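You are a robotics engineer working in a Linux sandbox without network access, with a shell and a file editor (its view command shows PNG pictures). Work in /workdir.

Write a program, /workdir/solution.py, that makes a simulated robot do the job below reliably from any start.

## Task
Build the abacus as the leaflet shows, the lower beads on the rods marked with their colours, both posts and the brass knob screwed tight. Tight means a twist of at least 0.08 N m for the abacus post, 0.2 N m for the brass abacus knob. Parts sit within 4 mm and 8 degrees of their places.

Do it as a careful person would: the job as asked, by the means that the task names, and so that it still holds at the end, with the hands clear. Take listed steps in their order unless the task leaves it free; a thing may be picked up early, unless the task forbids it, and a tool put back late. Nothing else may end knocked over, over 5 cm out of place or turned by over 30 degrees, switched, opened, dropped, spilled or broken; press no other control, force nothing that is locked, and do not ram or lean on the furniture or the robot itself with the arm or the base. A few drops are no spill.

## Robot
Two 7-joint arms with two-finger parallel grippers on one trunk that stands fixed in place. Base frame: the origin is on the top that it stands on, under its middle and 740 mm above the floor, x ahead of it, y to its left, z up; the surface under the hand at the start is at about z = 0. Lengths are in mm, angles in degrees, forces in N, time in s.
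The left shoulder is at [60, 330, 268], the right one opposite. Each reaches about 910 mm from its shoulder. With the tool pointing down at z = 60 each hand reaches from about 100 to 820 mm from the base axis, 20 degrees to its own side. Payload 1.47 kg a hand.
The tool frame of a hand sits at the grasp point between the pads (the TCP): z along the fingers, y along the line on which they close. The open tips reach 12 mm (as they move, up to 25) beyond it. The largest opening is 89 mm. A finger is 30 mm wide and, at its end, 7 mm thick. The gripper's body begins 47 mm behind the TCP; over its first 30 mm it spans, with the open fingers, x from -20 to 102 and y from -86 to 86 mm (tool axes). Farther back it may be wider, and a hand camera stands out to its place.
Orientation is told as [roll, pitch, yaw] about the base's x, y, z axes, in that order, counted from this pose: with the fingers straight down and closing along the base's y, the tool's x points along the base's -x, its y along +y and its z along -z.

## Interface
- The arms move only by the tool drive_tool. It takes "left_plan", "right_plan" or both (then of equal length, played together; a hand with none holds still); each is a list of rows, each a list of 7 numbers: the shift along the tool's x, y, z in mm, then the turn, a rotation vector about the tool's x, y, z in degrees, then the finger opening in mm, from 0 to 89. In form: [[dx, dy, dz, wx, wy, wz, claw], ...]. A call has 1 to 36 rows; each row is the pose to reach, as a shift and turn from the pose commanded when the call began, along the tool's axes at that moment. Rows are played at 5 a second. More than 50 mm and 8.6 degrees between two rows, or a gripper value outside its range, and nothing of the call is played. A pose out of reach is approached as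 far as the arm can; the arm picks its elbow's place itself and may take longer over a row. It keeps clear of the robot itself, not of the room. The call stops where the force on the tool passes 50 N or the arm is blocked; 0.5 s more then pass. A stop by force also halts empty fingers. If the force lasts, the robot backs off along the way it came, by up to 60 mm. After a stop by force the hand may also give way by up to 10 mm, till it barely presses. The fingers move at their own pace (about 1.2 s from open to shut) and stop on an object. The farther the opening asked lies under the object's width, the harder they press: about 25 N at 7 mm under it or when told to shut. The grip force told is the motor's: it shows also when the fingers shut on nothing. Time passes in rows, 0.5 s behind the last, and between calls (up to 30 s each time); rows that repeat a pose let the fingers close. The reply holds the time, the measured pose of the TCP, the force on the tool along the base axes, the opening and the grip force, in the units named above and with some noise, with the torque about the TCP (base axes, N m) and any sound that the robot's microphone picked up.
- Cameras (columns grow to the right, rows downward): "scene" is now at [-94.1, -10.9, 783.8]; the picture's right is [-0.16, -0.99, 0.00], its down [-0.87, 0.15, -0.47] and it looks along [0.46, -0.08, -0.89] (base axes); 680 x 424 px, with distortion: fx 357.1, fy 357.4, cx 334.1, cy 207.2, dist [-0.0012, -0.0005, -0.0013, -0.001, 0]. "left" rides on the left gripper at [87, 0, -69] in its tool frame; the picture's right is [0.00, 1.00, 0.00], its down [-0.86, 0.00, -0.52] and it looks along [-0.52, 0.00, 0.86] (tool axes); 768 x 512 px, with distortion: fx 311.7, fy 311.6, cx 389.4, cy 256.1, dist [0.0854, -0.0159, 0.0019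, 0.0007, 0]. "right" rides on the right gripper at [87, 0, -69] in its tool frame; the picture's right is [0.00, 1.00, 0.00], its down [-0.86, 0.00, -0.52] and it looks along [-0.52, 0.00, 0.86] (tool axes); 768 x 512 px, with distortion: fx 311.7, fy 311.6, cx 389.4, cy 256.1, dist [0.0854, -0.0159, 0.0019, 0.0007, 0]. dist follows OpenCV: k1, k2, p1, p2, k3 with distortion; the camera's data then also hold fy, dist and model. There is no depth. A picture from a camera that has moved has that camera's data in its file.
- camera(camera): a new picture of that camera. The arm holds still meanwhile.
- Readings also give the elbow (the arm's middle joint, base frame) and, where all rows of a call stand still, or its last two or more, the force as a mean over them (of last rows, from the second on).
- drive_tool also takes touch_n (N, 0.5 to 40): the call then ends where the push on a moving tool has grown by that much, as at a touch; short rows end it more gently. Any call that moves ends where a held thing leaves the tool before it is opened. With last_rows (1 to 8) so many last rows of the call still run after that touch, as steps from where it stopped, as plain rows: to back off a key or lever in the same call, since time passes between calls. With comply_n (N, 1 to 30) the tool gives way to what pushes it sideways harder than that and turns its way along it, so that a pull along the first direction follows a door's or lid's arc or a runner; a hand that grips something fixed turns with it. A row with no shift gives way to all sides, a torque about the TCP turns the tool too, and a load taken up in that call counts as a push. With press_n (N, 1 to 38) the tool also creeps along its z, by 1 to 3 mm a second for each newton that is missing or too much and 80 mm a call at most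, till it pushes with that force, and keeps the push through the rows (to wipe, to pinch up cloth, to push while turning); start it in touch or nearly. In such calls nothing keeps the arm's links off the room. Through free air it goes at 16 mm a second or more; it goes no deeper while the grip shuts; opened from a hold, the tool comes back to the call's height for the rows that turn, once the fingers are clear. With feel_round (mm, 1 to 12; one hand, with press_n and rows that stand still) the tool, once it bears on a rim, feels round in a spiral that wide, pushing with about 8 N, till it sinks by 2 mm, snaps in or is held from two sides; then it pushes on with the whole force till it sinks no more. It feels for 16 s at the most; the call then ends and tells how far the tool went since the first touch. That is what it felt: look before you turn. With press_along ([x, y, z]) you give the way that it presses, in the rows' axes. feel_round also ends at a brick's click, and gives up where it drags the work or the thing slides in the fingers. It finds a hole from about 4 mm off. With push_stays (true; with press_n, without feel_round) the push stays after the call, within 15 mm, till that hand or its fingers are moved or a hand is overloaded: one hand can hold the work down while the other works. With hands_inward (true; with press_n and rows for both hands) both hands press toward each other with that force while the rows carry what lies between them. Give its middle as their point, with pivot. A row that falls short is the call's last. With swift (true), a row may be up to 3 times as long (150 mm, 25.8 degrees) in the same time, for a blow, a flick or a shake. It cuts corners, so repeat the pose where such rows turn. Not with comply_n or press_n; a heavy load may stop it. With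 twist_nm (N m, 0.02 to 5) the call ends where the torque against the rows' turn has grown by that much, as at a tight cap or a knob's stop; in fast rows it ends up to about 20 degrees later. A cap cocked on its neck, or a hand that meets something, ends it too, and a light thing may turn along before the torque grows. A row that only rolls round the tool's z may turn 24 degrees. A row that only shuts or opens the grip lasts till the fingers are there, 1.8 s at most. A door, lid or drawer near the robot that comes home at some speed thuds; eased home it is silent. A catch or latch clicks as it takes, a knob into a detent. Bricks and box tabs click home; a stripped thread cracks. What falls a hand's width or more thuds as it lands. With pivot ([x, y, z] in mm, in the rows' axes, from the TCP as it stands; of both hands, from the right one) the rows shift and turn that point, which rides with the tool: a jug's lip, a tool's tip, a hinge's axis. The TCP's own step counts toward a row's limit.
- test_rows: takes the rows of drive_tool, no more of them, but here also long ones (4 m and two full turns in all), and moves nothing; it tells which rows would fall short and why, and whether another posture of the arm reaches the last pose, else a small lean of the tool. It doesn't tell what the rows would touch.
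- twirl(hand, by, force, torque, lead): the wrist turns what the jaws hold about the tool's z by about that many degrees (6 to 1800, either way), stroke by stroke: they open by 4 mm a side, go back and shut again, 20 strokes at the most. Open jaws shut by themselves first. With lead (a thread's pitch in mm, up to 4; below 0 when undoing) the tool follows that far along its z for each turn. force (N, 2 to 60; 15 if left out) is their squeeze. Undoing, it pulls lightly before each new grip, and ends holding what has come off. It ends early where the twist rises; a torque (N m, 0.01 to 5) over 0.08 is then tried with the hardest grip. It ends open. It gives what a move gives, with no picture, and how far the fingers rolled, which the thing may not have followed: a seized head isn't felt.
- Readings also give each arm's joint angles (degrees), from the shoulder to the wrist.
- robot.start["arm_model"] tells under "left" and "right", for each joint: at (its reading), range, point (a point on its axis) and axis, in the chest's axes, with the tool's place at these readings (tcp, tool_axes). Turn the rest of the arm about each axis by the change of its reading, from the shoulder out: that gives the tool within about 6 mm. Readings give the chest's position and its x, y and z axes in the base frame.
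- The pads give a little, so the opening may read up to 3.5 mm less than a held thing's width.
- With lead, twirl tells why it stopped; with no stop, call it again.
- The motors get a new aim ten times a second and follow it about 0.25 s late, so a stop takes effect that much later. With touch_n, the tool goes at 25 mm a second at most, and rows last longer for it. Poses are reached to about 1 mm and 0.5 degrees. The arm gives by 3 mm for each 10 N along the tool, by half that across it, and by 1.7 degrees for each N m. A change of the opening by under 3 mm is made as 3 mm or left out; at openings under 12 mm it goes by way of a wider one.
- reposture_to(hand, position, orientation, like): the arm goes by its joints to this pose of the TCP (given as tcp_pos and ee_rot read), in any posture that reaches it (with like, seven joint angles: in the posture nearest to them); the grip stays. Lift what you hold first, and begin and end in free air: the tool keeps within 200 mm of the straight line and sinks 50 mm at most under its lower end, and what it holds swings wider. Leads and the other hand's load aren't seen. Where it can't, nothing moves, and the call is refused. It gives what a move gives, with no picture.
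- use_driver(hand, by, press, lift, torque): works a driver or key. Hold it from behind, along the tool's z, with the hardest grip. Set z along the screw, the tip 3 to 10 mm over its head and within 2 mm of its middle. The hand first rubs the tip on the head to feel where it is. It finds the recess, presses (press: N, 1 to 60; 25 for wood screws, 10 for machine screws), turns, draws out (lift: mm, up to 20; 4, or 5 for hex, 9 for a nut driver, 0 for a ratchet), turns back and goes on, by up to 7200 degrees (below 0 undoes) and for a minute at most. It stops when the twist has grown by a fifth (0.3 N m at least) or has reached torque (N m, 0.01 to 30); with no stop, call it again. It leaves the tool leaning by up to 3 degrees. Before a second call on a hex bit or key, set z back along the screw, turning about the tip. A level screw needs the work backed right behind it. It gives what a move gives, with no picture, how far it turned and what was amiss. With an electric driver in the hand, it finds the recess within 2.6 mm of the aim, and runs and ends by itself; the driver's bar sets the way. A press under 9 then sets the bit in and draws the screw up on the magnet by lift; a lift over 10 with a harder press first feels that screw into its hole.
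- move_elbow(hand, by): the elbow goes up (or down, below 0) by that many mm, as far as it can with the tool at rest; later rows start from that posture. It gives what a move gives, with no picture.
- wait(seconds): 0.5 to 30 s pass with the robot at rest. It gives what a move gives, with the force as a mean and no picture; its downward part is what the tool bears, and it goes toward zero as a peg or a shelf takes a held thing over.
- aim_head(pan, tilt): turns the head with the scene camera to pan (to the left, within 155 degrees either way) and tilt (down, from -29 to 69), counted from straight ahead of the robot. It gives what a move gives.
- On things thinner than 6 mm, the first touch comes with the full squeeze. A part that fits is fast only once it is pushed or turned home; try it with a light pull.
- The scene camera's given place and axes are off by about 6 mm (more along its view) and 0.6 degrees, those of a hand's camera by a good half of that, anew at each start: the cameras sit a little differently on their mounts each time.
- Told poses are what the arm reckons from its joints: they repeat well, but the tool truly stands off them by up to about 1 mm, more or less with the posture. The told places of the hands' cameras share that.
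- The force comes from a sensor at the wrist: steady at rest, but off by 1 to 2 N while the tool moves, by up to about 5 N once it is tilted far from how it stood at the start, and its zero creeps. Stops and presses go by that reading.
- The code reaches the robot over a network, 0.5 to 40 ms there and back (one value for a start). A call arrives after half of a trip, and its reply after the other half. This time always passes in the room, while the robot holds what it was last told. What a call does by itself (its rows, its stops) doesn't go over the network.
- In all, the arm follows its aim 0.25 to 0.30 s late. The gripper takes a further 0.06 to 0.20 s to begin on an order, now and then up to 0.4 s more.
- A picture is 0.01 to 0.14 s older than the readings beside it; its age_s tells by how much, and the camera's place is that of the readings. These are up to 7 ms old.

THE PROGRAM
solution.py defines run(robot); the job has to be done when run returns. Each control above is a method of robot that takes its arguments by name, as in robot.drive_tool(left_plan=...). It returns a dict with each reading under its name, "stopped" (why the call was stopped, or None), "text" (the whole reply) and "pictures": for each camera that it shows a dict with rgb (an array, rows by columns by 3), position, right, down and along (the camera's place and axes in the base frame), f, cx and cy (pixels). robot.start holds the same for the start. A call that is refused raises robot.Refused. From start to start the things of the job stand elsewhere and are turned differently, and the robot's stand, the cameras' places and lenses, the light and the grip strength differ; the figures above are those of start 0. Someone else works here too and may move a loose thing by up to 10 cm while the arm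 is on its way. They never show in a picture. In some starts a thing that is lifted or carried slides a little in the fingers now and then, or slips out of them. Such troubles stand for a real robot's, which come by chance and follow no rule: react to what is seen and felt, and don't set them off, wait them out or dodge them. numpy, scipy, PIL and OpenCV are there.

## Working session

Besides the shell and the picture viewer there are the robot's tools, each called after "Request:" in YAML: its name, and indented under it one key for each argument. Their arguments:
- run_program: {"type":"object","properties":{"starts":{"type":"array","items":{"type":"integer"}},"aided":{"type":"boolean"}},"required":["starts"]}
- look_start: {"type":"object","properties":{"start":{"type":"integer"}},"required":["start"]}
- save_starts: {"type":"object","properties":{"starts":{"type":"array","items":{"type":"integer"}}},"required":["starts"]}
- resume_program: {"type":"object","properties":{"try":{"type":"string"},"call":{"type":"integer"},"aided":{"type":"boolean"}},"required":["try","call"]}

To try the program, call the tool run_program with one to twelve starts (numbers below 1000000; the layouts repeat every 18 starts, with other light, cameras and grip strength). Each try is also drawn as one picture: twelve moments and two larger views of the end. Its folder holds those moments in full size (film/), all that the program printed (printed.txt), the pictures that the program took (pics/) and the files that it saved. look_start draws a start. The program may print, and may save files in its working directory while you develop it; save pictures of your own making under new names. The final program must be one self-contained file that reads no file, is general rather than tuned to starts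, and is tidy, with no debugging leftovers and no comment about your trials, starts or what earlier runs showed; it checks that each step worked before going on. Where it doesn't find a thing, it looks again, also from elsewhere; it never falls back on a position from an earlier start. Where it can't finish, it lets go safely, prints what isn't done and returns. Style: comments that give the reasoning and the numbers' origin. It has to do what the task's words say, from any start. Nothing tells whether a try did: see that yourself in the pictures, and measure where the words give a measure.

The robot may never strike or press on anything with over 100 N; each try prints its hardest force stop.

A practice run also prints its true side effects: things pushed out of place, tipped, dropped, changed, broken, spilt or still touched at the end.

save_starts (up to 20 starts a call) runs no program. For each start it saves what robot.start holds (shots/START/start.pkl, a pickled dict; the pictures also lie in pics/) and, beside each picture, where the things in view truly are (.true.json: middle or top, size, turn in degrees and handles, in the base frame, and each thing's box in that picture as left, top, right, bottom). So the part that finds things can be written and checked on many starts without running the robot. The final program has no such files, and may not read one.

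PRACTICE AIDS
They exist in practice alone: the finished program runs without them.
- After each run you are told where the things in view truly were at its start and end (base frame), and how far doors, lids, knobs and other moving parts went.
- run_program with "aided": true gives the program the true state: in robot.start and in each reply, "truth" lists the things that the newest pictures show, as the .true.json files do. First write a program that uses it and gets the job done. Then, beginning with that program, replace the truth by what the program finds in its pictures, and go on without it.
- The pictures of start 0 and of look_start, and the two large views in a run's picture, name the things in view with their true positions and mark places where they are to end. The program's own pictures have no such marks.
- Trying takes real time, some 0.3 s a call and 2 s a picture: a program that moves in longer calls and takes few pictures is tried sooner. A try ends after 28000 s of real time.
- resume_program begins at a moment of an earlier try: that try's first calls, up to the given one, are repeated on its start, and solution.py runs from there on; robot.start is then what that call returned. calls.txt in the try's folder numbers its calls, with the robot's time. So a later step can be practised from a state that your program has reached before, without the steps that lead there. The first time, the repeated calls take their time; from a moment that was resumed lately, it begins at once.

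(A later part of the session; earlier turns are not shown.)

View /workdir/tmp/o.png

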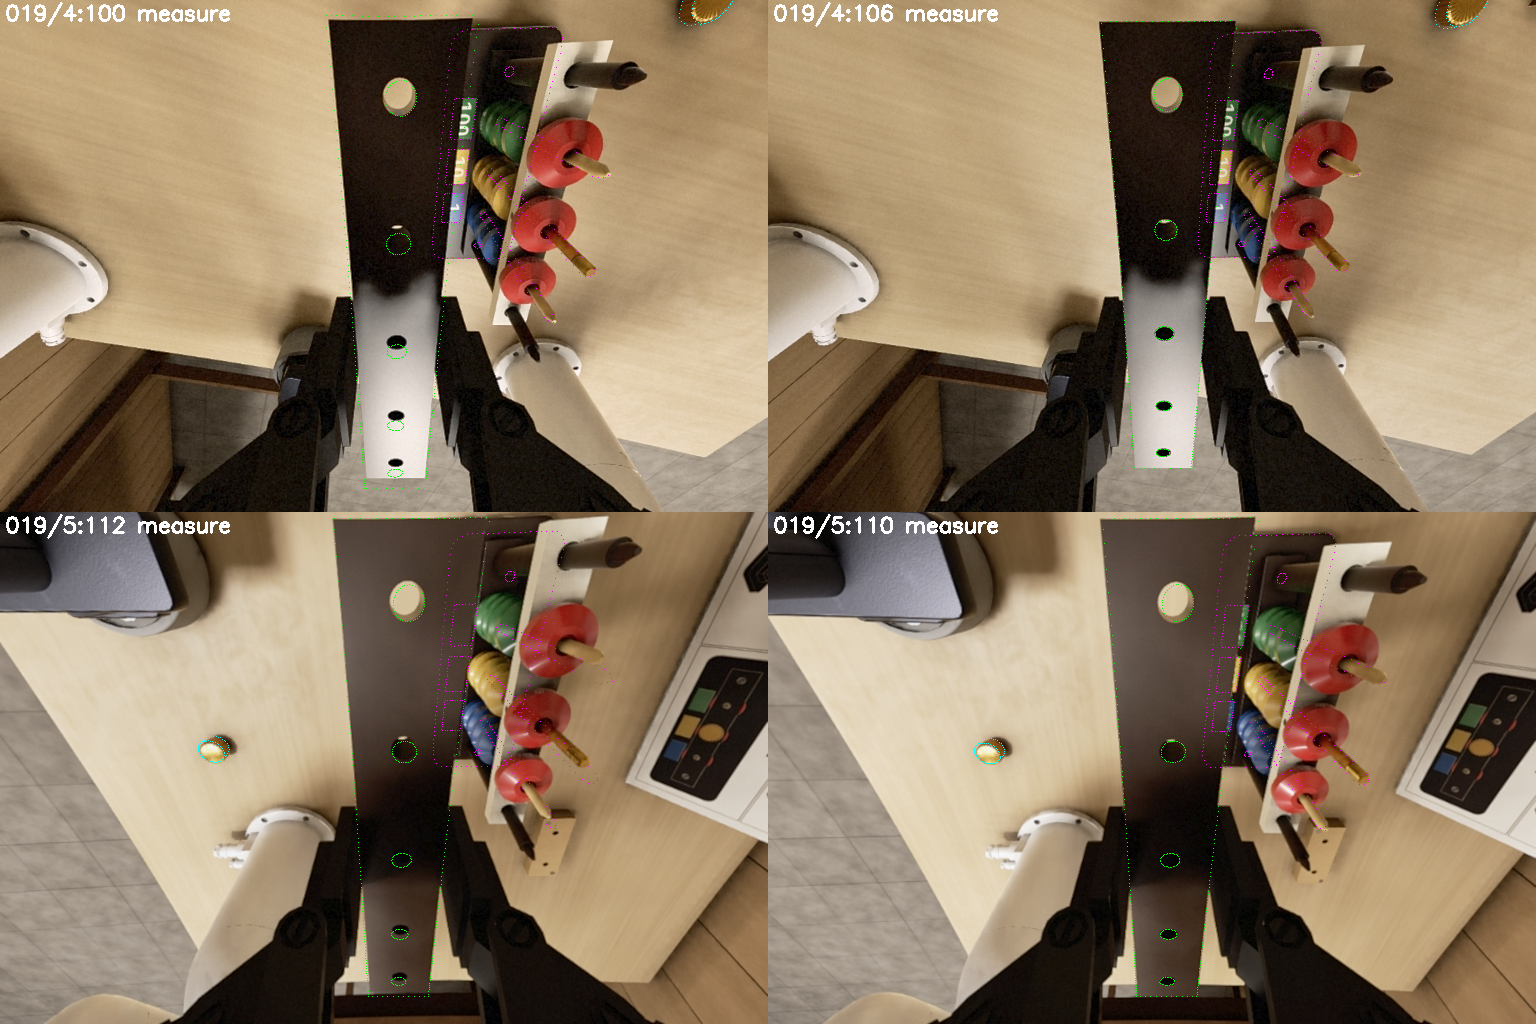

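```bash
cd /workdir; ls; cat mk.sh; wc -l src/*; cat src/e_job.py
```

```text
dev
mk.sh
pics
runs
shots
solution.py
src
start0
tmp
#!/bin/bash
# mk.sh dev | final
cd /workdir
cat src/a_geom.py src/b_vision.py src/b2_parts.py src/c_arm.py > solution.py; echo >> solution.py; echo >> solution.py
cat src/c2_bench.py src/d_hand.py src/e_job.py >> solution.py
[ "$1" = dev ] && cat dev/logwrap.py $2 >> solution.py
python3 -c "import ast;ast.parse(open('solution.py').read())"; wc -l solution.py
  146 src/a_geom.py
  107 src/b2_parts.py
  184 src/b_vision.py
  189 src/c2_bench.py
  120 src/c_arm.py
  246 src/d_hand.py
  513 src/e_job.py
 1505 total

# --------------------------------------------------------------------------------------- job

class Unfinished(Exception):
    """Something that the job needs is not to be found or not to be done."""


# Heights of a part's underside over the table while it goes on.  meet: it may first touch.
# home: below this it is on.  bottom: the tool goes no further.  Beads and the beam are let go
# where the palm is still 10 above the brass rod; they slide the rest of the way.
Fitting = namedtuple('Fitting', 'meet home bottom')
FITTINGS = dict.fromkeys(COLOURS + ('beam',), Fitting(206, 176, 144))
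FITTINGS['rail'] = Fitting(206, RAIL_SEAT + 2.5, RAIL_SEAT - 3)
FITTINGS['post'] = Fitting(STRIP_TOP, STRIP_TOP - 3.3, POST_SEAT)       # a thread starts about 5.5 below the rim
FITTINGS['knob'] = Fitting(206, 203.3, KNOB_SEAT)

# turn: degrees from a thread's start to its seat.  twists: what the last strokes try for, in N m.
# They lie above the task's figures by more than the sensor's noise of 0.02, and fall where the pads slip.
Thread = namedtuple('Thread', 'turn twists')
THREADS = {'post': Thread(1450, (.14, .14, .13, .12, .11)), 'knob': Thread(2150, (.29, .29, .27, .25, .23))}
SHAFT_DEPTH = 33.5      # so far below the grip on a post's neck, the tips reach 6 down its shaft and the palm clears the rods

# Shifts in a part's axes.  Its place is less certain along the pads (x) than across them.
THREAD_SEARCH = sorted(((1.6 * x + .8 * abs(y), 1.4 * y) for x in range(-3, 4) for y in (-1, 0, 1)),
                       key=lambda shift: np.hypot(shift[0], 1.8 * shift[1]))[:15]

SWIVELS = (0, -30, 30, -60, 60)
ABOVE_RODS = 228
FINGER_ROOM = 7         # between an open finger and the part that it goes down beside
CLOSE_LOOK = 60         # the last look at a part is from this far before the grip


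# Grips for a part that lies close to the robot: the tool's tilt, and how far it draws back from the part.
LEANING = [(0, 0), (-15, 0), (-26, 0), (-32, 6), (-32, 11), (20, 0), (35, 0), (50, 0), (50, 5), (65, 0)]
UPRIGHT = LEANING[:1]


def grip_pose(shape, tilt=0, back=0):
    """The tool in a part's axes.  A tilted finger dips with one corner, so it takes the part there."""
    a = np.radians(tilt)
    depth = 8 / (np.cos(a) + abs(np.sin(a)))
    contact = [-np.sign(tilt) * (15 - depth), 0, 24.5 - depth]
    R = DOWN @ rot(y=tilt)
    return Pose([np.sign(tilt) * back, 0, shape.hold - 16.5] - R @ contact, R)


def cheapest(ways):
    return min(ways, key=lambda way: way.cost, default=None)


class Job:
    def __init__(self, robot):
        self.rig = Rig(robot)
        self.bench, self.hands = self.rig.bench, self.rig.hands
        self.todo = None        # (kind, seat in the base's axes) of what is still to be mounted

    # ---- looking

    def observe(self, view, around=None, target=None):
        kinds = {kind for kind, _ in self.todo}
        self.bench.loose = [part for part in self.bench.loose if part.kind in kinds]
        return self.bench.observe(view, sorted(kinds), around, target)

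    def head_views(self):
        for hand in self.hands:
            hand.travel(LOOKOUT)
        for pan in (20, -20):
            self.rig.call('aim_head', pan=pan, tilt=62)
            yield self.rig.picture()

    def hand_views(self):
        """From high up, all round each arm; then from further out and from between the arms."""
        for posture in (LOOKOUT, [0, 15, 0, 65, 0, 100, 0], [50, 0, 0, 90, 0, 90, 0]):
            for hand in self.hands:
                hand.other.travel(PARK)
                inward = -np.sign(hand.chain.shoulder[1]) * hand.chain.axes[0, 2]
                for roll in (-120, 0, 120):
                    with contextlib.suppress(Setback):
                        hand.travel(np.r_[inward * posture[0], posture[1:6], roll])
                        yield self.rig.picture(hand)

    def search(self, what, found):
        """Looks from ever more places until a view satisfies found."""
        if not any(map(found, itertools.chain(self.head_views(), self.hand_views()))):
            raise Unfinished(f'{what} is not to be found')

    def calibrate(self, hand):
        """Finds the camera's true place on the tool; returns the views.

        While the hand rolls above the base, the mount's error turns with it and the base does not.
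        """
        above = self.bench.base.p + 290 * UP
        q, reached = hand.chain.solve([Pose(above, rot(z=yaw) @ DOWN) for yaw in range(0, 360, 30)])
        if not reached.any():
            return []
        hand.other.travel(PARK)
        views = []
        for roll in (-135, -45, 45, 135):
            hand.travel(np.r_[q[reached][0, :6], roll])
            views.append(self.rig.picture(hand))
        if not self.bench.find_base(views[-1]):
            raise Setback('the base is not under the hand')
        base, mount = self.bench.base, hand.mount
        for pieces, reach in ((PLATE_PIECES, 10), (PLATE_PIECES + ROD_PIECES, 5), (PLATE_PIECES + ROD_PIECES, 3)):
            base, support, step = fit(pieces, base, views, [5, 5, 0, 0, 0, 3], reach, [4, 4, 8, .5, .5, .3])
            mount = mount.nudged(step)
            for view in views:
                view.pose, view.error = view.pose.nudged(step), .5
        alone = [fit(pieces, base, [view], ON_TABLE, 3) for view in views]
        if support < .5 or not all(base.near(pose, 1, 1) and share > .3 for pose, share, _ in alone):
            raise Setback('the views of the base disagree')
        self.bench.base, hand.mount, hand.error = base, mount, .5
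        return views

    def survey(self):
        """Finds the room, the base and the parts, and lists the leaflet's steps."""
        views = list(self.head_views())
        self.bench.find_room(views)
        close = []
        for hand in self.hands:
            for _ in range(3):
                if not any(map(self.bench.find_base, views if not close else close[-1:])):
                    self.search('the base', self.bench.find_base)
                try:
                    close += self.calibrate(hand)
                    break
                except Setback:
                    views, close = list(self.head_views()), []
        if not close:
            raise Unfinished('no hand gets a good look at the base')
        self.todo = [('post', flat(x, 0, z=POST_SEAT)) for x in POST_HOLES]
        for colour, x in zip(self.bench.label_colours(close), RODS):
            self.todo += [(colour, flat(x, 0, z=STRIP_TOP + k * BEAD_HEIGHT)) for k in range(4)]
        self.todo += [('beam', flat(0, 0, z=BEAM_SEAT))] + [('red', flat(x, 0, z=BEAM_SEAT + 12)) for x in RODS]
        self.todo += [('rail', flat(0, 0, z=RAIL_SEAT)), ('knob', flat(0, 0, z=KNOB_SEAT))]
        for view in views + close:
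            self.observe(view)

    # ---- fetching

    def grips(self, hand, part, kinds, swivels):
        """The ways to grip a part.  Its sight from the camera must be free for the last look."""
        yaws = (0, 180) if part.kind in BARS else range(0, 360, 15)
        goals, costs = [], []
        for (tilt, back), yaw in itertools.product(kinds, yaws):
            goal = part.pose @ flat(0, 0, yaw) @ grip_pose(part.shape, tilt, back)
            if not any(goal.near(x, 4, 5) for x in part.refused):
                goals.append(goal)
                costs.append(abs(tilt) / 2 + back + 30 * sum(goal.near(x, 30, 25) for x in part.refused))
        if not goals:
            return []
        room = self.bench.obstacles(but=part)
        ways = hand.approaches(goals, costs, hand_balls(part.shape.width + 2 * FINGER_ROOM), room, swivels=swivels)
        screens = Solids(self.bench.trunk(8).items + self.bench.abacus(8).items + self.bench.furniture(0).items)
        seen = part.pose((part.shape.hold - 12) * UP)
        return [way._replace(cost=way.cost + 25 * sum(screens.hide(backed(way.goal, back)(MOUNT.p), seen)
                                                      for back in (CLOSE_LOOK, way.length)))
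                for way in sorted(ways, key=lambda way: way.cost)[:16]]

    def best_grip(self, kind, builders):
        """The part and the way to grip it: upright with a hand that can mount it, else anyhow."""
        parts = [part for part in self.bench.loose if part.kind == kind]
        for hands, *options in ((builders, UPRIGHT, [0]), (builders, UPRIGHT, SWIVELS),
                                (self.hands, UPRIGHT if kind == 'post' else LEANING, SWIVELS)):
            found = [(way.cost + 12 / (.3 + part.evidence), part, way)
                     for part in parts for hand in hands for way in self.grips(hand, part, *options)]
            if found:
                return min(found, key=lambda x: x[0])[1:]
        return None, None

    def pick(self, kind, builders):
        """Goes to a part, looks from high and from close by, grips and lifts it; returns the hand."""
        shown = []
        for _ in range(14):
            part, way = self.best_grip(kind, builders)
            if part is None:
                self.search(f'a {kind} part within reach',
                            lambda view: self.observe(view) and self.best_grip(kind, builders)[0])
                shown = []
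                continue
            hand, high, low = way.hand, backed(way.goal, way.length), backed(way.goal, CLOSE_LOOK)
            if part in shown and hand.pose.near(low, 20, 20):
                if self.grasp(part, way):
                    return hand
                continue
            hand.other.travel(PARK)
            hand.set_claw(part.shape.width + 2 * FINGER_ROOM)
            on_its_way = part in shown and any(hand.pose.near(x, 70, 50) for x in (high, low))
            try:    # from high up a post shows only its end
                hand.go(low if on_its_way or kind == 'post' else high, way.q, part)
            except Setback:
                part.refused.append(way.goal)
                raise
            hand.exit = high
            shown = self.observe(self.rig.picture(hand), part.pose.p, part)
            if part not in shown:
                self.bench.mirages.append(part)
                self.bench.loose = [x for x in self.bench.loose if x is not part]
        raise Setback(f'no grip on a {kind} part')

    def sight(self, part, way):
        """Seen end-on, a post is placed well only across the line of sight: looks from two sides."""
        hand, low = way.hand, backed(way.goal, CLOSE_LOOK)
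        views = [self.rig.picture(hand)]
        aside = hand.first_clear([low @ flat(0, 0, roll) for roll in (90, -90, 60, -60, 30, -30)], hand.q, part)
        if aside is not None:
            hand.line(aside)
            views.append(self.rig.picture(hand))
            hand.line(low)
        before, part.pose = part.pose, part.shape.fit(part.pose, views, [3, 3, 0, 0, 0, 0], 8)[0]
        return way._replace(goal=way.goal.moved(part.pose.p - before.p))

    def grasp(self, part, way):
        if part.kind == 'post':
            way = self.sight(part, way)
        hand = way.hand
        path = backed(way.goal, 45), way.goal
        part.refused.append(way.goal)       # should this fail, another grip is to be tried
        if 'fall short: row' in self.rig.robot.test_rows(**hand.rows(path, 45))['text']:
            return False
        hand.feel(*path, step=5)
        if not hand.pose.near(way.goal, 3, 3):
            raise Setback('the fingers met something on their way down')
        miss = hand.pose.inv()(way.goal.p) * [1, 0, 1]      # closing centres the part along y
        square = Pose(part.pose.p, rot(z=(way.goal @ flat(0, 0, 90)).yaw - 90))     # its y on the closing line
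        hand.set_claw(0)
        hand.held = Part(part.kind, Pose(miss) @ way.goal.inv() @ square)
        hand.origin = part.pose
        self.bench.loose.remove(part)
        if not hand.holds():
            raise Setback(f'the fingers missed the {part.kind} part')
        hand.leave()
        return True

    def put_down(self, hand, builders):
        """Sets the held part where a building hand can take it upright; a post goes back into the stand."""
        part = hand.held
        for _ in range(4):
            room = self.bench.obstacles()
            if part.kind == 'post':
                spots = [hand.origin.p]
            else:
                spots = np.stack(np.meshgrid(np.arange(100, 700, 40.), np.arange(-600, 600, 40.), [0.]), -1).reshape(-1, 3)
                spare = np.minimum(room.distance(spots + 10 * UP), self.bench.trunk(110).distance(spots))
                reach = np.array([np.abs(norm((spots - x.chain.shoulder)[:, :2]) - 440) for x in (hand, *builders)])
                cost = (norm(spots - hand.pose.p) / 4 + 3 * np.maximum(75 - spare, 0)
                        + 3 * np.maximum(np.maximum(reach[0], reach[1:].min(0)) - 130, 0) + 1e4 * ~self.bench.on_table(spots, 110))
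                spots = spots[np.argsort(cost)[:8]]
            goals = [Pose(spot + .5 * UP, rot(z=yaw)) @ part.pose.inv() for spot in spots for yaw in range(0, 360, 30)]
            bulk = np.vstack([hand_balls(part.shape.width + 10), hand.load()[:0 if part.kind == 'post' else None]])
            way = cheapest(hand.approaches(goals, np.arange(len(goals)) // 12, bulk, room, 120))
            if way is None:
                break
            high = backed(way.goal, way.length)
            hand.go(high, way.q)
            hand.exit = high
            self.observe(hand.past_load(self.rig.picture(hand)), way.goal.p)
            if hand.clearance(way.q, bulk, self.bench.obstacles())[0] > 0:
                hand.line(backed(way.goal, 30))
                hand.feel(way.goal, step=3)
                rest = hand.pose @ part.pose
                if rest.p[2] > spots[0][2] + 8:
                    raise Setback(f'the {part.kind} part meets something where it is to be put down')
                self.bench.loose.append(Part(part.kind, flat(*rest.p[:2], rest.yaw, spots[0][2]), 3, 2))
                return self.let_go(hand)
        raise Setback(f'no room to put the {part.kind} part down')

    @staticmethod
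    def let_go(hand):
        hand.set_claw(hand.held.shape.width + 9)
        hand.held = None
        hand.leave()

    # ---- mounting

    def placing(self, hand, kind, seat, held):
        """The best way down to a seat, for a part that has this pose in the tool's axes."""
        # Fingers close across the row, clear of the neighbours.  Screwed parts stand higher, and
        # are seen best from before the row.  The camera should be on the side of the labels.
        bottom, screwed = FITTINGS[kind].bottom + 6, kind in THREADS
        yaws = np.add.outer([0, 180], [0] if kind in BARS else [-34, -17, 0, 17, 34]).ravel() + 90 * screwed
        goals = [self.bench.base @ flat(seat.p[0], 0, yaw, bottom) @ held.inv() for yaw in yaws]
        length = max(30 * int(np.ceil((ABOVE_RODS - bottom) / 30)), 30)
        ways = hand.approaches(goals, -6 * np.sin(np.radians(yaws)), hand_balls(SHAPES[kind].width + 9),
                               self.bench.obstacles(), min(length, 120), length)
        return cheapest(way for way in ways if not screwed or hand.roll(way.q) < 30)    # room for the first turn

    @staticmethod
    def find_in_hand(hand, view):
        """Sees how the part sits in the fingers.  Where the view is poor, the grip stands as it was planned."""
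        part = hand.held
        post = part.kind == 'post'      # the fingers hide most of it
        lines, free = POST_LINES if post else part.shape.lines, [3, .3 if post else 1, 3, 0, 1, 0]
        pose, support = part.shape.fit(hand.pose @ part.pose, [view], [.4, .3, .7, 0, .05, 0] if post else free, 14)
        if support < .4:
            pose = hand.pose @ part.pose
        # Between flat pads it can only have slid along them or swung about the closing line.
        slips = [Pose([x, 0, z]) for x, z in itertools.product(np.linspace(-7.5, 7.5, 7), repeat=2)]
        slips += [Pose(R=rot(y=angle)) for angle in (-8, -4, 4, 8)]
        slipped, support = best_fit(lines, [hand.pose @ slip @ part.pose for slip in slips], [view], free, 5)
        if not slipped.near(pose, 1.5, 1.5) and support > max(.4, fit(lines, pose, [view], np.zeros(6), 2)[1] + .12):
            pose = slipped
        part.pose = hand.pose.inv() @ pose

    def measure(self, hand):
        """Looks at the held part and at the base; returns whether the base kept its place."""
        view, before = self.rig.picture(hand), self.bench.base
        if not hand.holds():
            raise Setback(f'the {hand.held.kind} part has left the fingers')
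        self.find_in_hand(hand, view)
        if not self.bench.find_base(hand.past_load(view)):
            self.search('the base', self.bench.find_base)
            return False
        return before.near(self.bench.base, 10, 8)

    def aim(self, hand, kind, seat):
        """Brings the held part over its seat and measures; returns its yaw in the base's axes."""
        for _ in range(4):
            way = self.placing(hand, kind, seat, hand.held.pose)
            if way is None:
                raise Setback(f'no way down to the seat of the {kind} part')
            yaw = (self.bench.base.inv() @ way.goal @ hand.held.pose).yaw
            stations = [backed(way.goal, way.length)]
            if kind == 'post':          # once more from lower down, where it still shows against the table
                stations.append(backed(way.goal, 105))
            elif kind in BARS:          # it hides the base from the camera unless held aside
                aside = [stations[0].moved(self.bench.base.R[:, 1] * y) for y in (-95, 95, -70, 70)]
                stations = [hand.first_clear(aside, way.q) or stations[0]]
            for station in stations:
                hand.go(station, way.q)
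                hand.exit = stations[0]
                if not self.measure(hand):
                    break
            else:
                return yaw
        raise Setback('the base keeps moving')

    def insert(self, hand, kind, seat, yaw):
        """Lowers the part until it is on.  A thread that meets the rim is tried a little aside."""
        meet, home, bottom = FITTINGS[kind]
        held = hand.held.pose
        for shift in THREAD_SEARCH if kind in THREADS else [(0, 0)]:
            aim = self.bench.base @ flat(seat.p[0], 0, yaw) @ flat(*shift)
            if kind in BARS:
                hand.line(aim.moved((ABOVE_RODS + 4) * UP) @ held.inv())
            hand.line(aim.moved((meet + 14) * UP) @ held.inv())
            unloaded = hand.reading('force')[2]
            # Each stage takes out what the joints' play has left of the underside's error.
            for height in (meet + 9, meet + 6, meet + 3, bottom):
                if hand.feel(hand.pose.moved(aim(height * UP) - hand.pose(held.p)),
                             step=4 if kind in COLOURS + ('beam',) else 2.5, touch=10 if kind in COLOURS else 5):
                    break
            if not hand.holds():
                raise Setback(f'the {kind} part has left the fingers')
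            if hand.pose(held.p)[2] < home:
                return
            hand.line(backed(hand.pose, 2.5))
            if hand.reading('force')[2] < unloaded - 2:     # it has caught, and would lift the base
                return hand.line(backed(hand.pose, -2.5))
            hand.line(backed(hand.pose, 12))
        raise Setback(f'the {kind} part does not go on')

    def straddle(self, hand, kind, seat, roll):
        """Rolls the open fingers round a started part and centres them on its axis."""
        hand.roll_to(roll)
        axis = flat(*self.bench.base(seat.p)[:2], hand.pose.yaw + 180, seat.p[2] + 2)
        hand.line(axis @ grip_pose(SHAPES[kind]))

    def clinch(self, hand, kind, seat):
        """The last strokes; returns whether one of them met the full twist.

        The pads would slip on a post's neck, so the tips take its shaft: from across the row,
        with the camera turned away from the rods as far as the wrist allows.
        """
        depth, roll = 0, 0
        if kind == 'post':
            outward = self.bench.base.yaw + 180 * (seat.p[0] < 0)
            depth, roll = SHAFT_DEPTH, (hand.roll(hand.q) + hand.pose.yaw - outward + 180) % 360 - 180
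            roll, hand.claw = np.clip(roll, -145, 145), 25
        self.straddle(hand, kind, seat, roll)
        above, tight = hand.pose, False
        if not (depth and hand.feel(backed(above, -depth), step=3)):
            for twist in THREADS[kind].twists:
                hand.roll_to(roll - 15)
                tight = hand.wrench(30, twist)
                if tight:
                    break
        hand.line(hand.pose.moved(above.p - hand.pose.p))
        return tight

    def tighten(self, hand, kind, seat):
        """Runs the thread (pitch 1) down with a light grip.  A stop that comes too early is not forced."""
        turned, turn = 120, THREADS[kind].turn
        for _ in range(turn // 220 + 6):
            self.straddle(hand, kind, seat, -110)       # nearer to the wrist's stops the elbow would swing aside
            stuck = self.rig.call('twirl', hand=hand.side, by=220, torque=.06, lead=1)
            turned += self.rig.readings['fingers rolled']
            if turned > turn * (.7 if stuck else 1.15) and self.clinch(hand, kind, seat):
                return hand.leave()
        raise Setback(f'the {kind} does not get tight')

    def unscrew(self, hand, kind, seat):
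        """Takes a started part off its seat again, and holds it."""
        with contextlib.suppress(Setback):
            hand.line(backed(hand.pose, max(seat.p[2] + SHAPES[kind].hold - hand.pose.p[2], 0)))
            for _ in range(THREADS[kind].turn // 220 + 6):
                self.straddle(hand, kind, seat, 110)
                if 'come off' in (self.rig.call('twirl', hand=hand.side, by=-220, force=60, lead=-1) or ''):
                    hand.claw, hand.held = 0, Part(kind, grip_pose(SHAPES[kind]).inv())
                    return
        raise Unfinished(f'the {kind} neither gets tight nor comes off')

    def screw(self, hand, kind, seat):
        """Starts the thread about the part's own axis, as it sits in the fingers, and turns it tight."""
        underside = hand.pose @ hand.held.pose
        axis = flat(*self.bench.base(seat.p)[:2], underside.yaw, underside.p[2])
        try:
            hand.line(axis @ flat(0, 0, -120, -.5) @ axis.inv() @ hand.pose)
        except Setback as setback:      # the strokes that follow show whether the thread has taken
            print('The first turn was cut short:', setback)
        hand.set_claw(SHAPES[kind].width + 8)
        hand.held = None
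        try:
            self.tighten(hand, kind, seat)
        except Setback:
            self.unscrew(hand, kind, seat)
            raise

    def is_seated(self, hand, kind, seat):
        """Whether the part's outline is seen on its seat, better than a bead's height above or below."""
        for shift in ((0, 0, 0), (-40, 40, -30), (-40, -40, -30)):
            station = hand.first_clear([hand.pose @ Pose(shift)], hand.q)
            if station:
                hand.go(station, hand.q)
            view = self.rig.picture(hand)
            self.bench.find_base(view.behind([(kind, self.bench.base @ seat)]))
            there, *beside = (fit(SHAPES[kind].lines, self.bench.base @ seat.moved(rise * UP), [view],
                                  [.7, .7, 1, 0, 0, .3], 3)[1] for rise in (0, BEAD_HEIGHT, -BEAD_HEIGHT))
            if there > max(.45, max(beside) + .08):
                return True
        return False

    def fetch(self, kind, seat, afresh):
        """Gets a part upright into a hand that can mount it, if need be by way of the table."""
        upright = grip_pose(SHAPES[kind]).inv()
        builders = [hand for hand in self.hands if hand.error < 1 and self.placing(hand, kind, seat, upright)]
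        if not builders:
            raise Unfinished(f'no hand reaches the seat of the {kind} part')
        hand = next((hand for hand in self.hands if hand.held), None)
        if hand and afresh:
            self.put_down(hand, builders)
        for _ in range(3):
            if not (hand and hand.held):
                hand = self.pick(kind, builders)
            if hand in builders and hand.held.pose.near(upright, 12 if kind != 'post' else 25, 12):
                return hand
            self.put_down(hand, builders)
        raise Setback(f'no upright grip on the {kind} part')

    def mount(self, kind, seat, afresh):
        hand = self.fetch(kind, seat, afresh)
        self.insert(hand, kind, seat, self.aim(hand, kind, seat))
        if kind in THREADS:
            return self.screw(hand, kind, seat)
        self.let_go(hand)
        if not self.is_seated(hand, kind, seat):
            raise Setback(f'the {kind} part is not on its seat')

    def recover(self):
        """After a setback: backs out, opens empty fingers and looks at what lies below."""
        for hand in self.hands:
            busy = hand.held or hand.exit
            if hand.held and not hand.holds():
                hand.set_claw(hand.held.shape.width + 9)
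                hand.held = None
            hand.leave()
            if busy and not hand.held:
                self.observe(self.rig.picture(hand))

    def build(self):
        self.survey()
        while self.todo:
            for attempt in range(9):
                try:
                    self.recover()
                    self.mount(*self.todo[0], afresh=attempt % 3 == 2)
                    break
                except Setback as setback:
                    print('Trying again:', setback)
            else:
                raise Unfinished(f'the {self.todo[0][0]} part defies every attempt')
            self.bench.built.append(self.todo.pop(0))
            self.bench.mirages.clear()

    def withdraw(self):
        with contextlib.suppress(Setback):
            for hand in self.hands:
                if hand.holds():
                    self.put_down(hand, [hand])
        for hand in self.hands:
            with contextlib.suppress(Setback):
                hand.travel(PARK)


def run(robot):
    job = Job(robot)
    try:
        job.build()
        print('The abacus is built.')
    except (Unfinished, Setback) as reason:
        left = 'everything' if job.todo is None else ', '.join(kind for kind, _ in job.todo)
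        print(f'Stopped: {reason}. Not mounted: {left}.')
    job.withdraw()
```

```bash
cd /workdir; cat src/d_hand.py src/c2_bench.py
```

```text
# ------------------------------------------------------------------------------------ moving

class Setback(Exception):
    """A step did not go as planned; the job looks again and repeats it."""


# A way in along the tool's z.  goal: the tool's pose at its end.  q: the posture there.
# length: how far back the way is clear.
Approach = namedtuple('Approach', 'cost hand goal q length')


def backed(pose, length):
    return pose @ Pose(-length * UP)


class Hand:
    """One arm with its gripper and its camera."""

    def __init__(self, rig, side, chain):
        self.rig, self.side, self.chain = rig, side, chain
        self.mount, self.error = MOUNT, 6.      # the camera's place on the tool and its uncertainty
        self.claw = 89.                         # the opening asked for
        self.held = None                        # a Part whose pose is in the tool's axes
        self.origin = None                      # where that part was taken from
        self.exit = None                        # where the way that it came in by begins

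    def reading(self, name):
        return np.array(self.rig.readings[f'{self.side}_{name}'])

    @property
    def pose(self):
        turn = Rotation.from_euler('xyz', self.reading('ee_rot'), degrees=True)
        return Pose(self.reading('tcp_pos'), turn.as_matrix() @ DOWN)

    @property
    def q(self):
        return self.reading('joint angles')

    @property
    def other(self):
        return next(hand for hand in self.rig.hands if hand is not self)

    def roll(self, q):
        """The last joint's angle, counted about the tool's z."""
        return q[6] * self.chain.axes[6, 2]

    def holds(self):
        """The pads give, so the opening reads up to 3.5 less than the part's width."""
        return self.held is not None and -4.5 < self.reading('finger_gap') - self.held.shape.width < 2.5

    def load(self):
        return self.held.pose.carry(balls_round(self.held.shape.prisms)) if self.held else np.zeros((0, 4))

    def past_load(self, view):
        return view.behind([(self.held.kind, self.pose @ self.held.pose)])

    def balls(self):
        """Balls round the links and the hand as they stand; the fingers' come before the body's."""
        centres, radii = self.chain.balls(self.q, np.zeros((0, 4)))
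        return np.vstack([np.c_[centres[0], radii], self.pose.carry(hand_balls(self.reading('finger_gap')))])

    def clearance(self, q, on_tool, room, alone=False):
        """For each posture, the least distance to the room and the robot; below 0 also under the table.

        alone: the other arm is taken as parked.
        """
        centres, radii = self.chain.balls(q, on_tool)
        (others,), girths = self.other.chain.balls(PARK if alone else self.other.q, HAND_BALLS)
        body = self.rig.bench.trunk(TRUNK_MARGIN)
        for shoulder in self.rig.bench.shoulders:
            body.add(flat(*shoulder[:2]), SHUNNED, 28)
        body.add(Pose(), [drum(2 * r, z - r, z + r, x, y) for (x, y, z), r in zip(others, girths) if r > 30], 12)
        upper, outer = slice(UPPER_ARM), slice(UPPER_ARM + 2, None)
        own = norm(centres[:, outer, None] - centres[:, None, upper]) - radii[upper] - 5
        robot = (np.minimum(own.min(2), body.distance(centres[:, outer])) - radii[outer]).min(1)
        gaps = np.minimum((room.distance(centres) - radii).min(1), robot)
        floor = (centres[..., 2] - radii * np.where(radii > 10, 1.2, 1))[:, :len(radii) - len(self.load())].min(1)
        return np.where(floor < 0, np.minimum(floor, gaps), gaps)

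    def approaches(self, goals, costs, on_tool, room, least=60, longest=240, swivels=(0,)):
        """The ways in to those of the goals that can be reached; roomy, long and near ones cost less."""
        q, alive = (np.concatenate(x) for x in zip(*(self.chain.solve(goals, swivel=x) for x in swivels)))
        goals = list(goals) * len(swivels)
        costs = (np.add.outer(np.abs(swivels) / 6, costs).ravel() + .08 * np.abs(q - self.q).max(1)
                 + 20 * ramp(np.abs(q[:, 5]), 20, 5))       # a straight wrist has to spin for small moves
        back, cramped, lengths = q.copy(), np.zeros(len(q)), np.zeros(len(q))
        for length in range(0, longest + 1, 30):
            k = np.flatnonzero(alive)
            if not len(k):
                break
            before = back[k]
            back[k], reached = self.chain.solve([backed(goals[i], length) for i in k], before)
            gaps = self.clearance(back[k], on_tool, room, alone=True)
            alive[k] = reached & (gaps > 0) & (np.abs(back[k] - before).max(1) < 25)
            cramped[k] = np.maximum(cramped[k], alive[k] * 1.5 * (12 - gaps))
            alive[np.argsort(np.where(alive, costs + cramped, np.inf))[80:]] = False
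            lengths[alive] = length
        costs += cramped + .06 * (longest - lengths)
        return [Approach(costs[i], self, goals[i], q[i], lengths[i]) for i in np.flatnonzero(lengths >= least)]

    def rows(self, poses, step):
        """Rows through the poses.  They count from the measured pose, which takes out the arm's lag."""
        rows, last = [], np.zeros(6)
        for pose in poses:
            move = self.pose.step_to(pose)
            count = int(max(norm((move - last)[:3]) / step, norm((move - last)[3:]) / 8)) + 1
            rows += [[*row.tolist(), float(self.claw)] for row in np.linspace(last, move, count + 1)[1:]]
            last = move
        return {f'{self.side}_plan': rows}

    def line(self, *poses, step=45.):
        stopped = self.rig.call('drive_tool', **self.rows(poses, step))
        if stopped:
            raise Setback(stopped)

    def feel(self, *poses, step, touch=5):
        """A slow move that ends at a touch; the force reads up to 2 N off while the tool moves."""
        return self.rig.call('drive_tool', **self.rows(poses, step), touch_n=touch)

    def rolling(self, by, step):
        angles = np.linspace(0, by, int(abs(by) / step) + 2)[1:].tolist()
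        return {f'{self.side}_plan': [[0, 0, 0, 0, 0, x, float(self.claw)] for x in angles]}

    def roll_to(self, angle):
        stopped = self.rig.call('drive_tool', **self.rolling(angle - self.roll(self.q), 20))
        if stopped:
            raise Setback(stopped)

    def wrench(self, by, twist):
        """Grips, rolls slowly and lets go; returns whether the twist was reached."""
        claw = self.claw
        self.set_claw(0)
        stopped = self.rig.call('drive_tool', **self.rolling(by, 2), twist_nm=twist)
        self.set_claw(claw)
        return 'torque grew' in (stopped or '')

    def set_claw(self, claw):
        self.claw = claw
        self.rig.call('drive_tool', **{f'{self.side}_plan': [[0, 0, 0, 0, 0, 0, float(claw)]]})

    def leave(self):
        """Backs out along the tool's z, gently at first."""
        if self.exit is not None:
            length = -self.pose.inv()(self.exit.p)[2]
            if length > 5:
                self.line(*[backed(self.pose, x) for x in (8, 26, length) if x <= length])
            self.exit = None

    def go(self, pose, seed, but=None):
        """To a pose, in the posture like the seed: straight where that is short and clear."""
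        if self.pose.near(pose, 1.5, 1):
            return
        q = self.chain.solve([pose], seed)[0][0]
        if np.abs(q - self.q).max() < 60:
            start, step = self.pose, self.pose.step_to(pose)
            path, reached = self.chain.solve([start.nudged(step * k) for k in np.linspace(0, 1, 13)[1:]], self.q)
            if reached.all() and self.clearance(path, self.bulk(), self.rig.bench.obstacles(but)).min() > -2:
                return self.line(pose)
        self.travel(q, pose)

    def first_clear(self, poses, seed, but=None):
        """The first of the poses that the arm reaches from the seed's posture with room to spare."""
        q, reached = self.chain.solve(poses, seed)
        usable = reached & (self.clearance(q, self.bulk(), self.rig.bench.obstacles(but)) > 8)
        return poses[usable.argmax()] if usable.any() else None

    def bulk(self):
        return np.vstack([hand_balls(float(self.reading('finger_gap'))), self.load()])

    def route(self, goal, barred):
        """The shortest chain of postures to the goal whose legs, straight in the joints, are clear."""
        room = self.rig.bench.obstacles(wide=15).add(Pose(), [block(4000, 4000, 0, 25)], 10)
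        bulk = self.bulk()
        if self.clearance(goal, bulk[:len(bulk) - len(self.load())], self.rig.bench.obstacles(), True)[0] < -8:
            raise Setback(f'no room there for the {self.side} arm')
        stops = [self.q, goal, (self.q + goal) / 2]
        for end in (self.q, goal):
            (p,), (R,) = self.chain.tool_at(end)
            raised, reached = self.chain.solve([Pose(p + rise * UP, R) for rise in (130, 260)], end)
            stops += [*raised[reached], np.r_[end[0], LOOKOUT[1:6], end[6]], np.r_[0, LOOKOUT[1:6], end[6]],
                      np.r_[end[0], 0, 0, 80, 0, 100, end[6]]]
        # An end that lies within a margin may only be left or entered, not passed along.
        tight = np.minimum(self.clearance(np.array(stops), bulk, room), 0) * (np.arange(len(stops)) < 2)

        @functools.cache
        def clear(a, b):
            share = np.linspace(0, 1, int(np.abs(stops[b] - stops[a])[:6].max() / 2.5) + 14)
            need = np.interp(share, [0, .1, .4, .6, .9, 1], [tight[a], tight[a], 0, 0, tight[b], tight[b]]) - 2
            path = stops[a] + np.outer(share, stops[b] - stops[a])
            # reposture_to refuses a way that sinks by 50 or strays by 200 from the straight line.
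            tcp = self.chain.tool_at(path)[0]
            stray = norm(tcp[:, None] - np.linspace(tcp[0], tcp[-1], 30)).min(1).max()
            return (stray < 190 and tcp[:, 2].min() > min(tcp[0, 2], tcp[-1, 2]) - 45
                    and not any(np.abs(np.r_[stops[a], stops[b]] - leg).max() < 5 for leg in barred)
                    and (self.clearance(path, bulk, room) > need).all())

        routes = [(0, *vias, 1) for n in range(4) for vias in itertools.permutations(range(2, len(stops)), n)]
        for route in sorted(routes, key=lambda r: sum(np.abs(stops[a] - stops[b]).max() + 30 for a, b in zip(r, r[1:]))):
            if all(clear(*leg) for leg in zip(route, route[1:])):
                return [stops[k] for k in route[1:]]
        raise Setback(f'no clear way for the {self.side} arm')

    def travel(self, goal, pose=None):
        """To a posture; the pose, if given, makes up for the error of the arm's model."""
        self.leave()
        barred = []
        while pose is not None or np.abs(goal - self.q).max() > 12:
            try:
                for q in self.route(goal, barred):
                    aim = pose if pose and q is goal else Pose(*(x[0] for x in self.chain.tool_at(q)))
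                    turn = Rotation.from_matrix(aim.R @ DOWN).as_euler('xyz', degrees=True)
                    stopped = self.rig.call('reposture_to', hand=self.side, position=aim.p.tolist(),
                                            orientation=turn.tolist(), like=q.tolist())
                    if stopped:
                        raise Setback(stopped)
                return
            except self.rig.robot.Refused as refusal:
                barred.append(np.r_[self.q, q])
                if len(barred) > 6:
                    raise Setback(str(refusal))


class Rig:
    """The robot with its newest readings, and what it knows of the bench."""

    def __init__(self, robot):
        self.robot, self.readings = robot, robot.start
        chest = np.array(robot.start['chest position'])
        self.hands = [Hand(self, side, Chain(robot.start['arm_model'][side], chest)) for side in ('left', 'right')]
        self.bench = Bench([hand.chain.shoulder for hand in self.hands])

    def call(self, control, **arguments):
        """Runs a control; returns why it stopped early, if it did."""
        self.readings = getattr(self.robot, control)(**arguments)
        return self.readings['stopped']

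    def picture(self, hand=None):
        """A view from a hand's camera, else from the head's."""
        self.call('wait', seconds=.5)       # a picture is older than the readings, so all must be at rest
        name = hand.side if hand else 'scene'
        picture = self.robot.camera(camera=name)['pictures'][name]
        if hand is None:
            return View(picture, self.bench.table, np.vstack([x.balls() for x in self.hands]))
        robot = np.vstack([hand.other.balls(), hand.balls()[:-len(HAND_BALLS)]]) + [0, 0, 0, 1.5]
        return View(picture, self.bench.table, robot, hand.pose @ hand.mount, hand.error)
# ------------------------------------------------------------------------- what stands where

class Part:
    def __init__(self, kind, pose, error=1., evidence=0.):
        self.kind, self.shape, self.pose = kind, SHAPES[kind], pose
        self.error, self.evidence = error, evidence
        self.refused = []       # tool poses from which the robot would not grip it

    def is_like(self, other):
        """Whether one could be taken for the other: gloss turns the black rail as white as the beam."""
        return self.shape.tone == other.shape.tone or {self.kind, other.kind} == set(BARS)


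def find_sheet(views, sheet, tone, xs, ys, band):
    """The place of a large flat rectangle, by the tone just inside and just outside its rim."""
    own, half, _ = sheet
    a = np.arange(0, 2 * np.pi, .1)
    way = np.zeros((len(a), 3))
    way[:, half > 1] = np.clip(1.5 * np.stack([np.cos(a), np.sin(a)], 1), -1, 1)
    grid = np.stack(np.meshgrid(xs, ys, [0.]), -1).reshape(-1, 1, 3)
    score = 0
    for view in views:
        inner, outer = (view.project(grid + own(way * (half + k * band))) for k in (-1, 1))
        contrast = view.sample(view.tones[tone], inner) - view.sample(view.tones[tone], outer)
        score = score + (contrast * view.sample(view.free, inner) * view.sample(view.free, outer)).mean(1)
    if score.max() < .15 * len(views):
        return None
    return fit([(corners(sheet), tone)], Pose(grid[score.argmax(), 0]), views, [20, 20, 0, 0, 0, 2], 8)[0]


class Bench:
    """The room and the parts, as last seen."""

    def __init__(self, shoulders):
        self.shoulders = shoulders
        self.table = NEAR_TABLE
        self.leaflet = self.base = self.stand = None
        self.loose = []         # parts on the table or in the stand
        self.built = []         # (kind, pose in the base's axes) of what is mounted
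        self.mirages = []       # parts that a closer look did not bear out

    def find_room(self, views):
        top = find_sheet(views, block(*2 * TABLE_HALF, 0, 0), 'top',
                         np.arange(100, 520, 12), np.arange(-400, 400, 12), 25)
        if top is not None:
            self.table = top, TABLE_HALF
        self.leaflet = find_sheet(views, LEAFLET, 'white', np.arange(300, 800, 8), np.arange(-500, 500, 8), 12)
        return top is not None

    def trunk(self, margin):
        solids = Solids().add(Pose(), MAST, margin)
        for shoulder in self.shoulders:
            solids.add(flat(*shoulder[:2]), COLUMN, margin)
        return solids

    def furniture(self, margin):
        solids = Solids()
        if self.leaflet is not None:
            own, half, _ = LEAFLET      # thickened backward, to take in its rear flap
            solids.add(self.leaflet, [(own @ Pose([50, 0, 0]), half + [50, 0, 0], 0.)], margin + 6)
        if self.stand is not None:
            solids.add(self.stand, [block(112, 42, 0, 20)], margin / 3)
        return solids

    def walls(self):
        """The panelling stands close behind the table; at the sides there is a gap of about 100."""
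        if self.table is NEAR_TABLE:
            return Solids()
        pose, (x, y) = self.table
        return Solids().add(pose, [block(400, 4000, -50, 2000, x=x + 200)]
                            + [block(4000, 400, -50, 2000, y=side * (y + 285)) for side in (-1, 1)], 10)

    def abacus(self, margin):
        solids = Solids()
        if self.base is not None:
            solids.add(self.base, BASE_PRISMS, margin)
            for kind, seat in self.built:
                solids.add(self.base @ seat, SHAPES[kind].prisms, margin)
        return solids

    def obstacles(self, but=None, wide=0.):
        """All that the arm must clear in the room; wide adds to the margins of what is tall."""
        solids = Solids(self.furniture(8 + wide).items + self.walls().items + self.abacus(3 + wide).items)
        for part in self.loose:
            if part is not but:
                solids.add(part.pose, part.shape.prisms, 1 + min(part.error, 4) + wide * (part.kind == 'post'))
        return solids

    def extent(self):
        return self.table[0].p[:2], self.table[1]

    def on_table(self, point, inset=0.):
        pose, half = self.table
        return (np.abs(pose.inv()(point)[..., :2]) < half - inset).all(-1)

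    def fit_base(self, view, pose, reach):
        """The base's pose from one view, starting nearby, and how well that view bears it out."""
        view = view.behind((kind, pose @ seat) for kind, seat in self.built)
        caught, support, _ = fit(PLATE_PIECES, pose, [view], ON_TABLE, reach)
        bars = [(seat(vertices), None) for kind, seat in self.built if kind in BARS for vertices, _ in SHAPES[kind].lines]
        pose, whole = best_fit(PLATE_PIECES + ROD_PIECES + bars, (caught, pose), [view], ON_TABLE, 3)
        if self.base is None:       # only the labels tell its ends apart
            return pose, (support + fit(PLATE_PIECES[1:], pose, [view], np.zeros(6), 2)[1]) / 2
        return pose, max(support, whole)

    def find_base(self, view):
        """Follows the base in a view, or searches the table for it; returns whether it was seen."""
        best = self.fit_base(view, self.base, 9) if self.base else (None, 0.)
        if best[1] < .6:
            for _, pose in scan(view, 'black', (220, 90, 12, [12]), *self.extent(), 6, range(0, 180, 9), .2)[:3]:
                if self.on_table(pose.p) and self.trunk(0).distance(pose.p[None])[0] > 30:
                    for shift, turn in itertools.product((0, -9, 9), (0, 180)):
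                        start = pose @ flat(shift, 0, turn)
                        if best[1] < .8 and (self.base is None or self.base.near(start, 200, 90)):
                            best = max(best, self.fit_base(view, start, 9), key=lambda pair: pair[1])
        if best[1] > .45:
            self.base = best[0]
        return best[1] > .45

    def label_colours(self, views):
        """Which colour is marked before each rod."""
        spots = np.stack(np.meshgrid(np.linspace(-15, 15, 7), np.linspace(-8, 8, 5), [0.]), -1).reshape(-1, 3)

        def shown(label, colour):
            return sum(v.sample(v.tones[colour], v.project((self.base @ label[0])(spots))[None]).mean() for v in views)
        return max(itertools.permutations(COLOURS[:3]), key=lambda order: sum(map(shown, LABELS, order)))

    def detect(self, view, kinds, centre, span, target=None):
        """The loose parts in a view, from a coarse scan that an outline fit then has to bear out."""
        screens = Solids(self.trunk(0).items + self.furniture(0).items + self.abacus(2).items[:2]
                         + self.abacus(2).items[len(BASE_PRISMS):])
        found = []
        for kind in kinds:
            shape = SHAPES[kind]
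            long = kind in BARS
            starts = scan(view, shape.tone, shape.stencil, centre, span, 4.5 if long else 3,
                          range(0, 180, 6) if long else (0,), .3)[:10]
            if target is not None and target.kind == kind:      # gloss may hide it from the scan
                shifts = (0, -6, 6) if kind == 'post' else (0,)
                starts += [(.75, flat(*target.pose.p[:2] + shift, target.pose.yaw))
                           for shift in itertools.product(shifts, shifts)]
            for score, pose in starts:
                middle = pose.p + np.mean(shape.stencil[3]) * UP
                way = middle - view.pose.p
                steep = -way[2] / norm(way)
                if steep < .33 or not self.on_table(pose.p, 10) or screens.hide(view.pose.p, middle):
                    continue
                scale = norm(way) / view.focal[0]       # mm per pixel
                pose, support = shape.fit(pose.moved(POST_IN_STAND * UP * (kind == 'post')), [view],
                                          ON_TABLE[:5] + [6 * long], max(3, (14 if kind == 'post' else 7) / scale))
                if support > .5 and support + score > (1.35 if long else 1.15):
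                    found.append(Part(kind, pose, view.error + scale / steep, support + score - 1))
        # One thing can pass for several of its tone; the best supported reading explains the others.
        parts = []
        for part in sorted(found, key=lambda part: -part.evidence):
            rivals = Solids()
            for other in parts:
                if other.is_like(part):
                    rivals.add(other.pose, other.shape.prisms, 1)
            if not rivals.hide(view.pose.p, part.pose.p + np.mean(part.shape.stencil[3]) * UP):
                parts.append(part)
        return parts

    def observe(self, view, kinds, around=None, target=None):
        """Brings the loose parts up to date from a view; returns those that it shows."""
        shown = []
        for part in self.detect(view, kinds, *(self.extent() if around is None else (around[:2], (190, 190))), target):
            old = min((x for x in self.loose if x not in shown and x.is_like(part)),
                      key=lambda x: norm(x.pose.p - part.pose.p), default=None)
            apart = norm(old.pose.p - part.pose.p) if old else np.inf
            if old is None or apart > 14 + part.error + old.error:
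                if sum(x.is_like(part) and norm(x.pose.p - part.pose.p) < 30 for x in self.mirages) < 2:
                    self.loose.append(part)
                    shown.append(part)
                continue
            if part.error < 1.3 * old.error or apart > 2 * (part.error + old.error):
                old.kind, old.shape, old.pose, old.error = part.kind, part.shape, part.pose, part.error
            old.evidence += part.evidence
            shown.append(old)
        # A part is gone where its place shows bare table.
        for part in [x for x in self.loose if x not in shown and view.error < 6]:
            spots = np.array([(x, y, z) for x in (-5, 0, 5) for y in (-5, 0, 5) for z in part.shape.stencil[3]])
            bare = view.free * view.tones['top'] * (view.cover < 0)
            if view.sample(bare, view.project(part.pose(spots))[None]).mean() > .75:
                self.loose.remove(part)
        for a, b in itertools.combinations([part.pose.p for part in self.loose if part.kind == 'post'], 2):
            if abs(norm(a - b) - 60) < 8:       # the stand's holes are 60 apart
                self.stand = flat(*(a + b)[:2] / 2, np.degrees(np.arctan2(*(a - b)[1::-1])))
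        return shown
```

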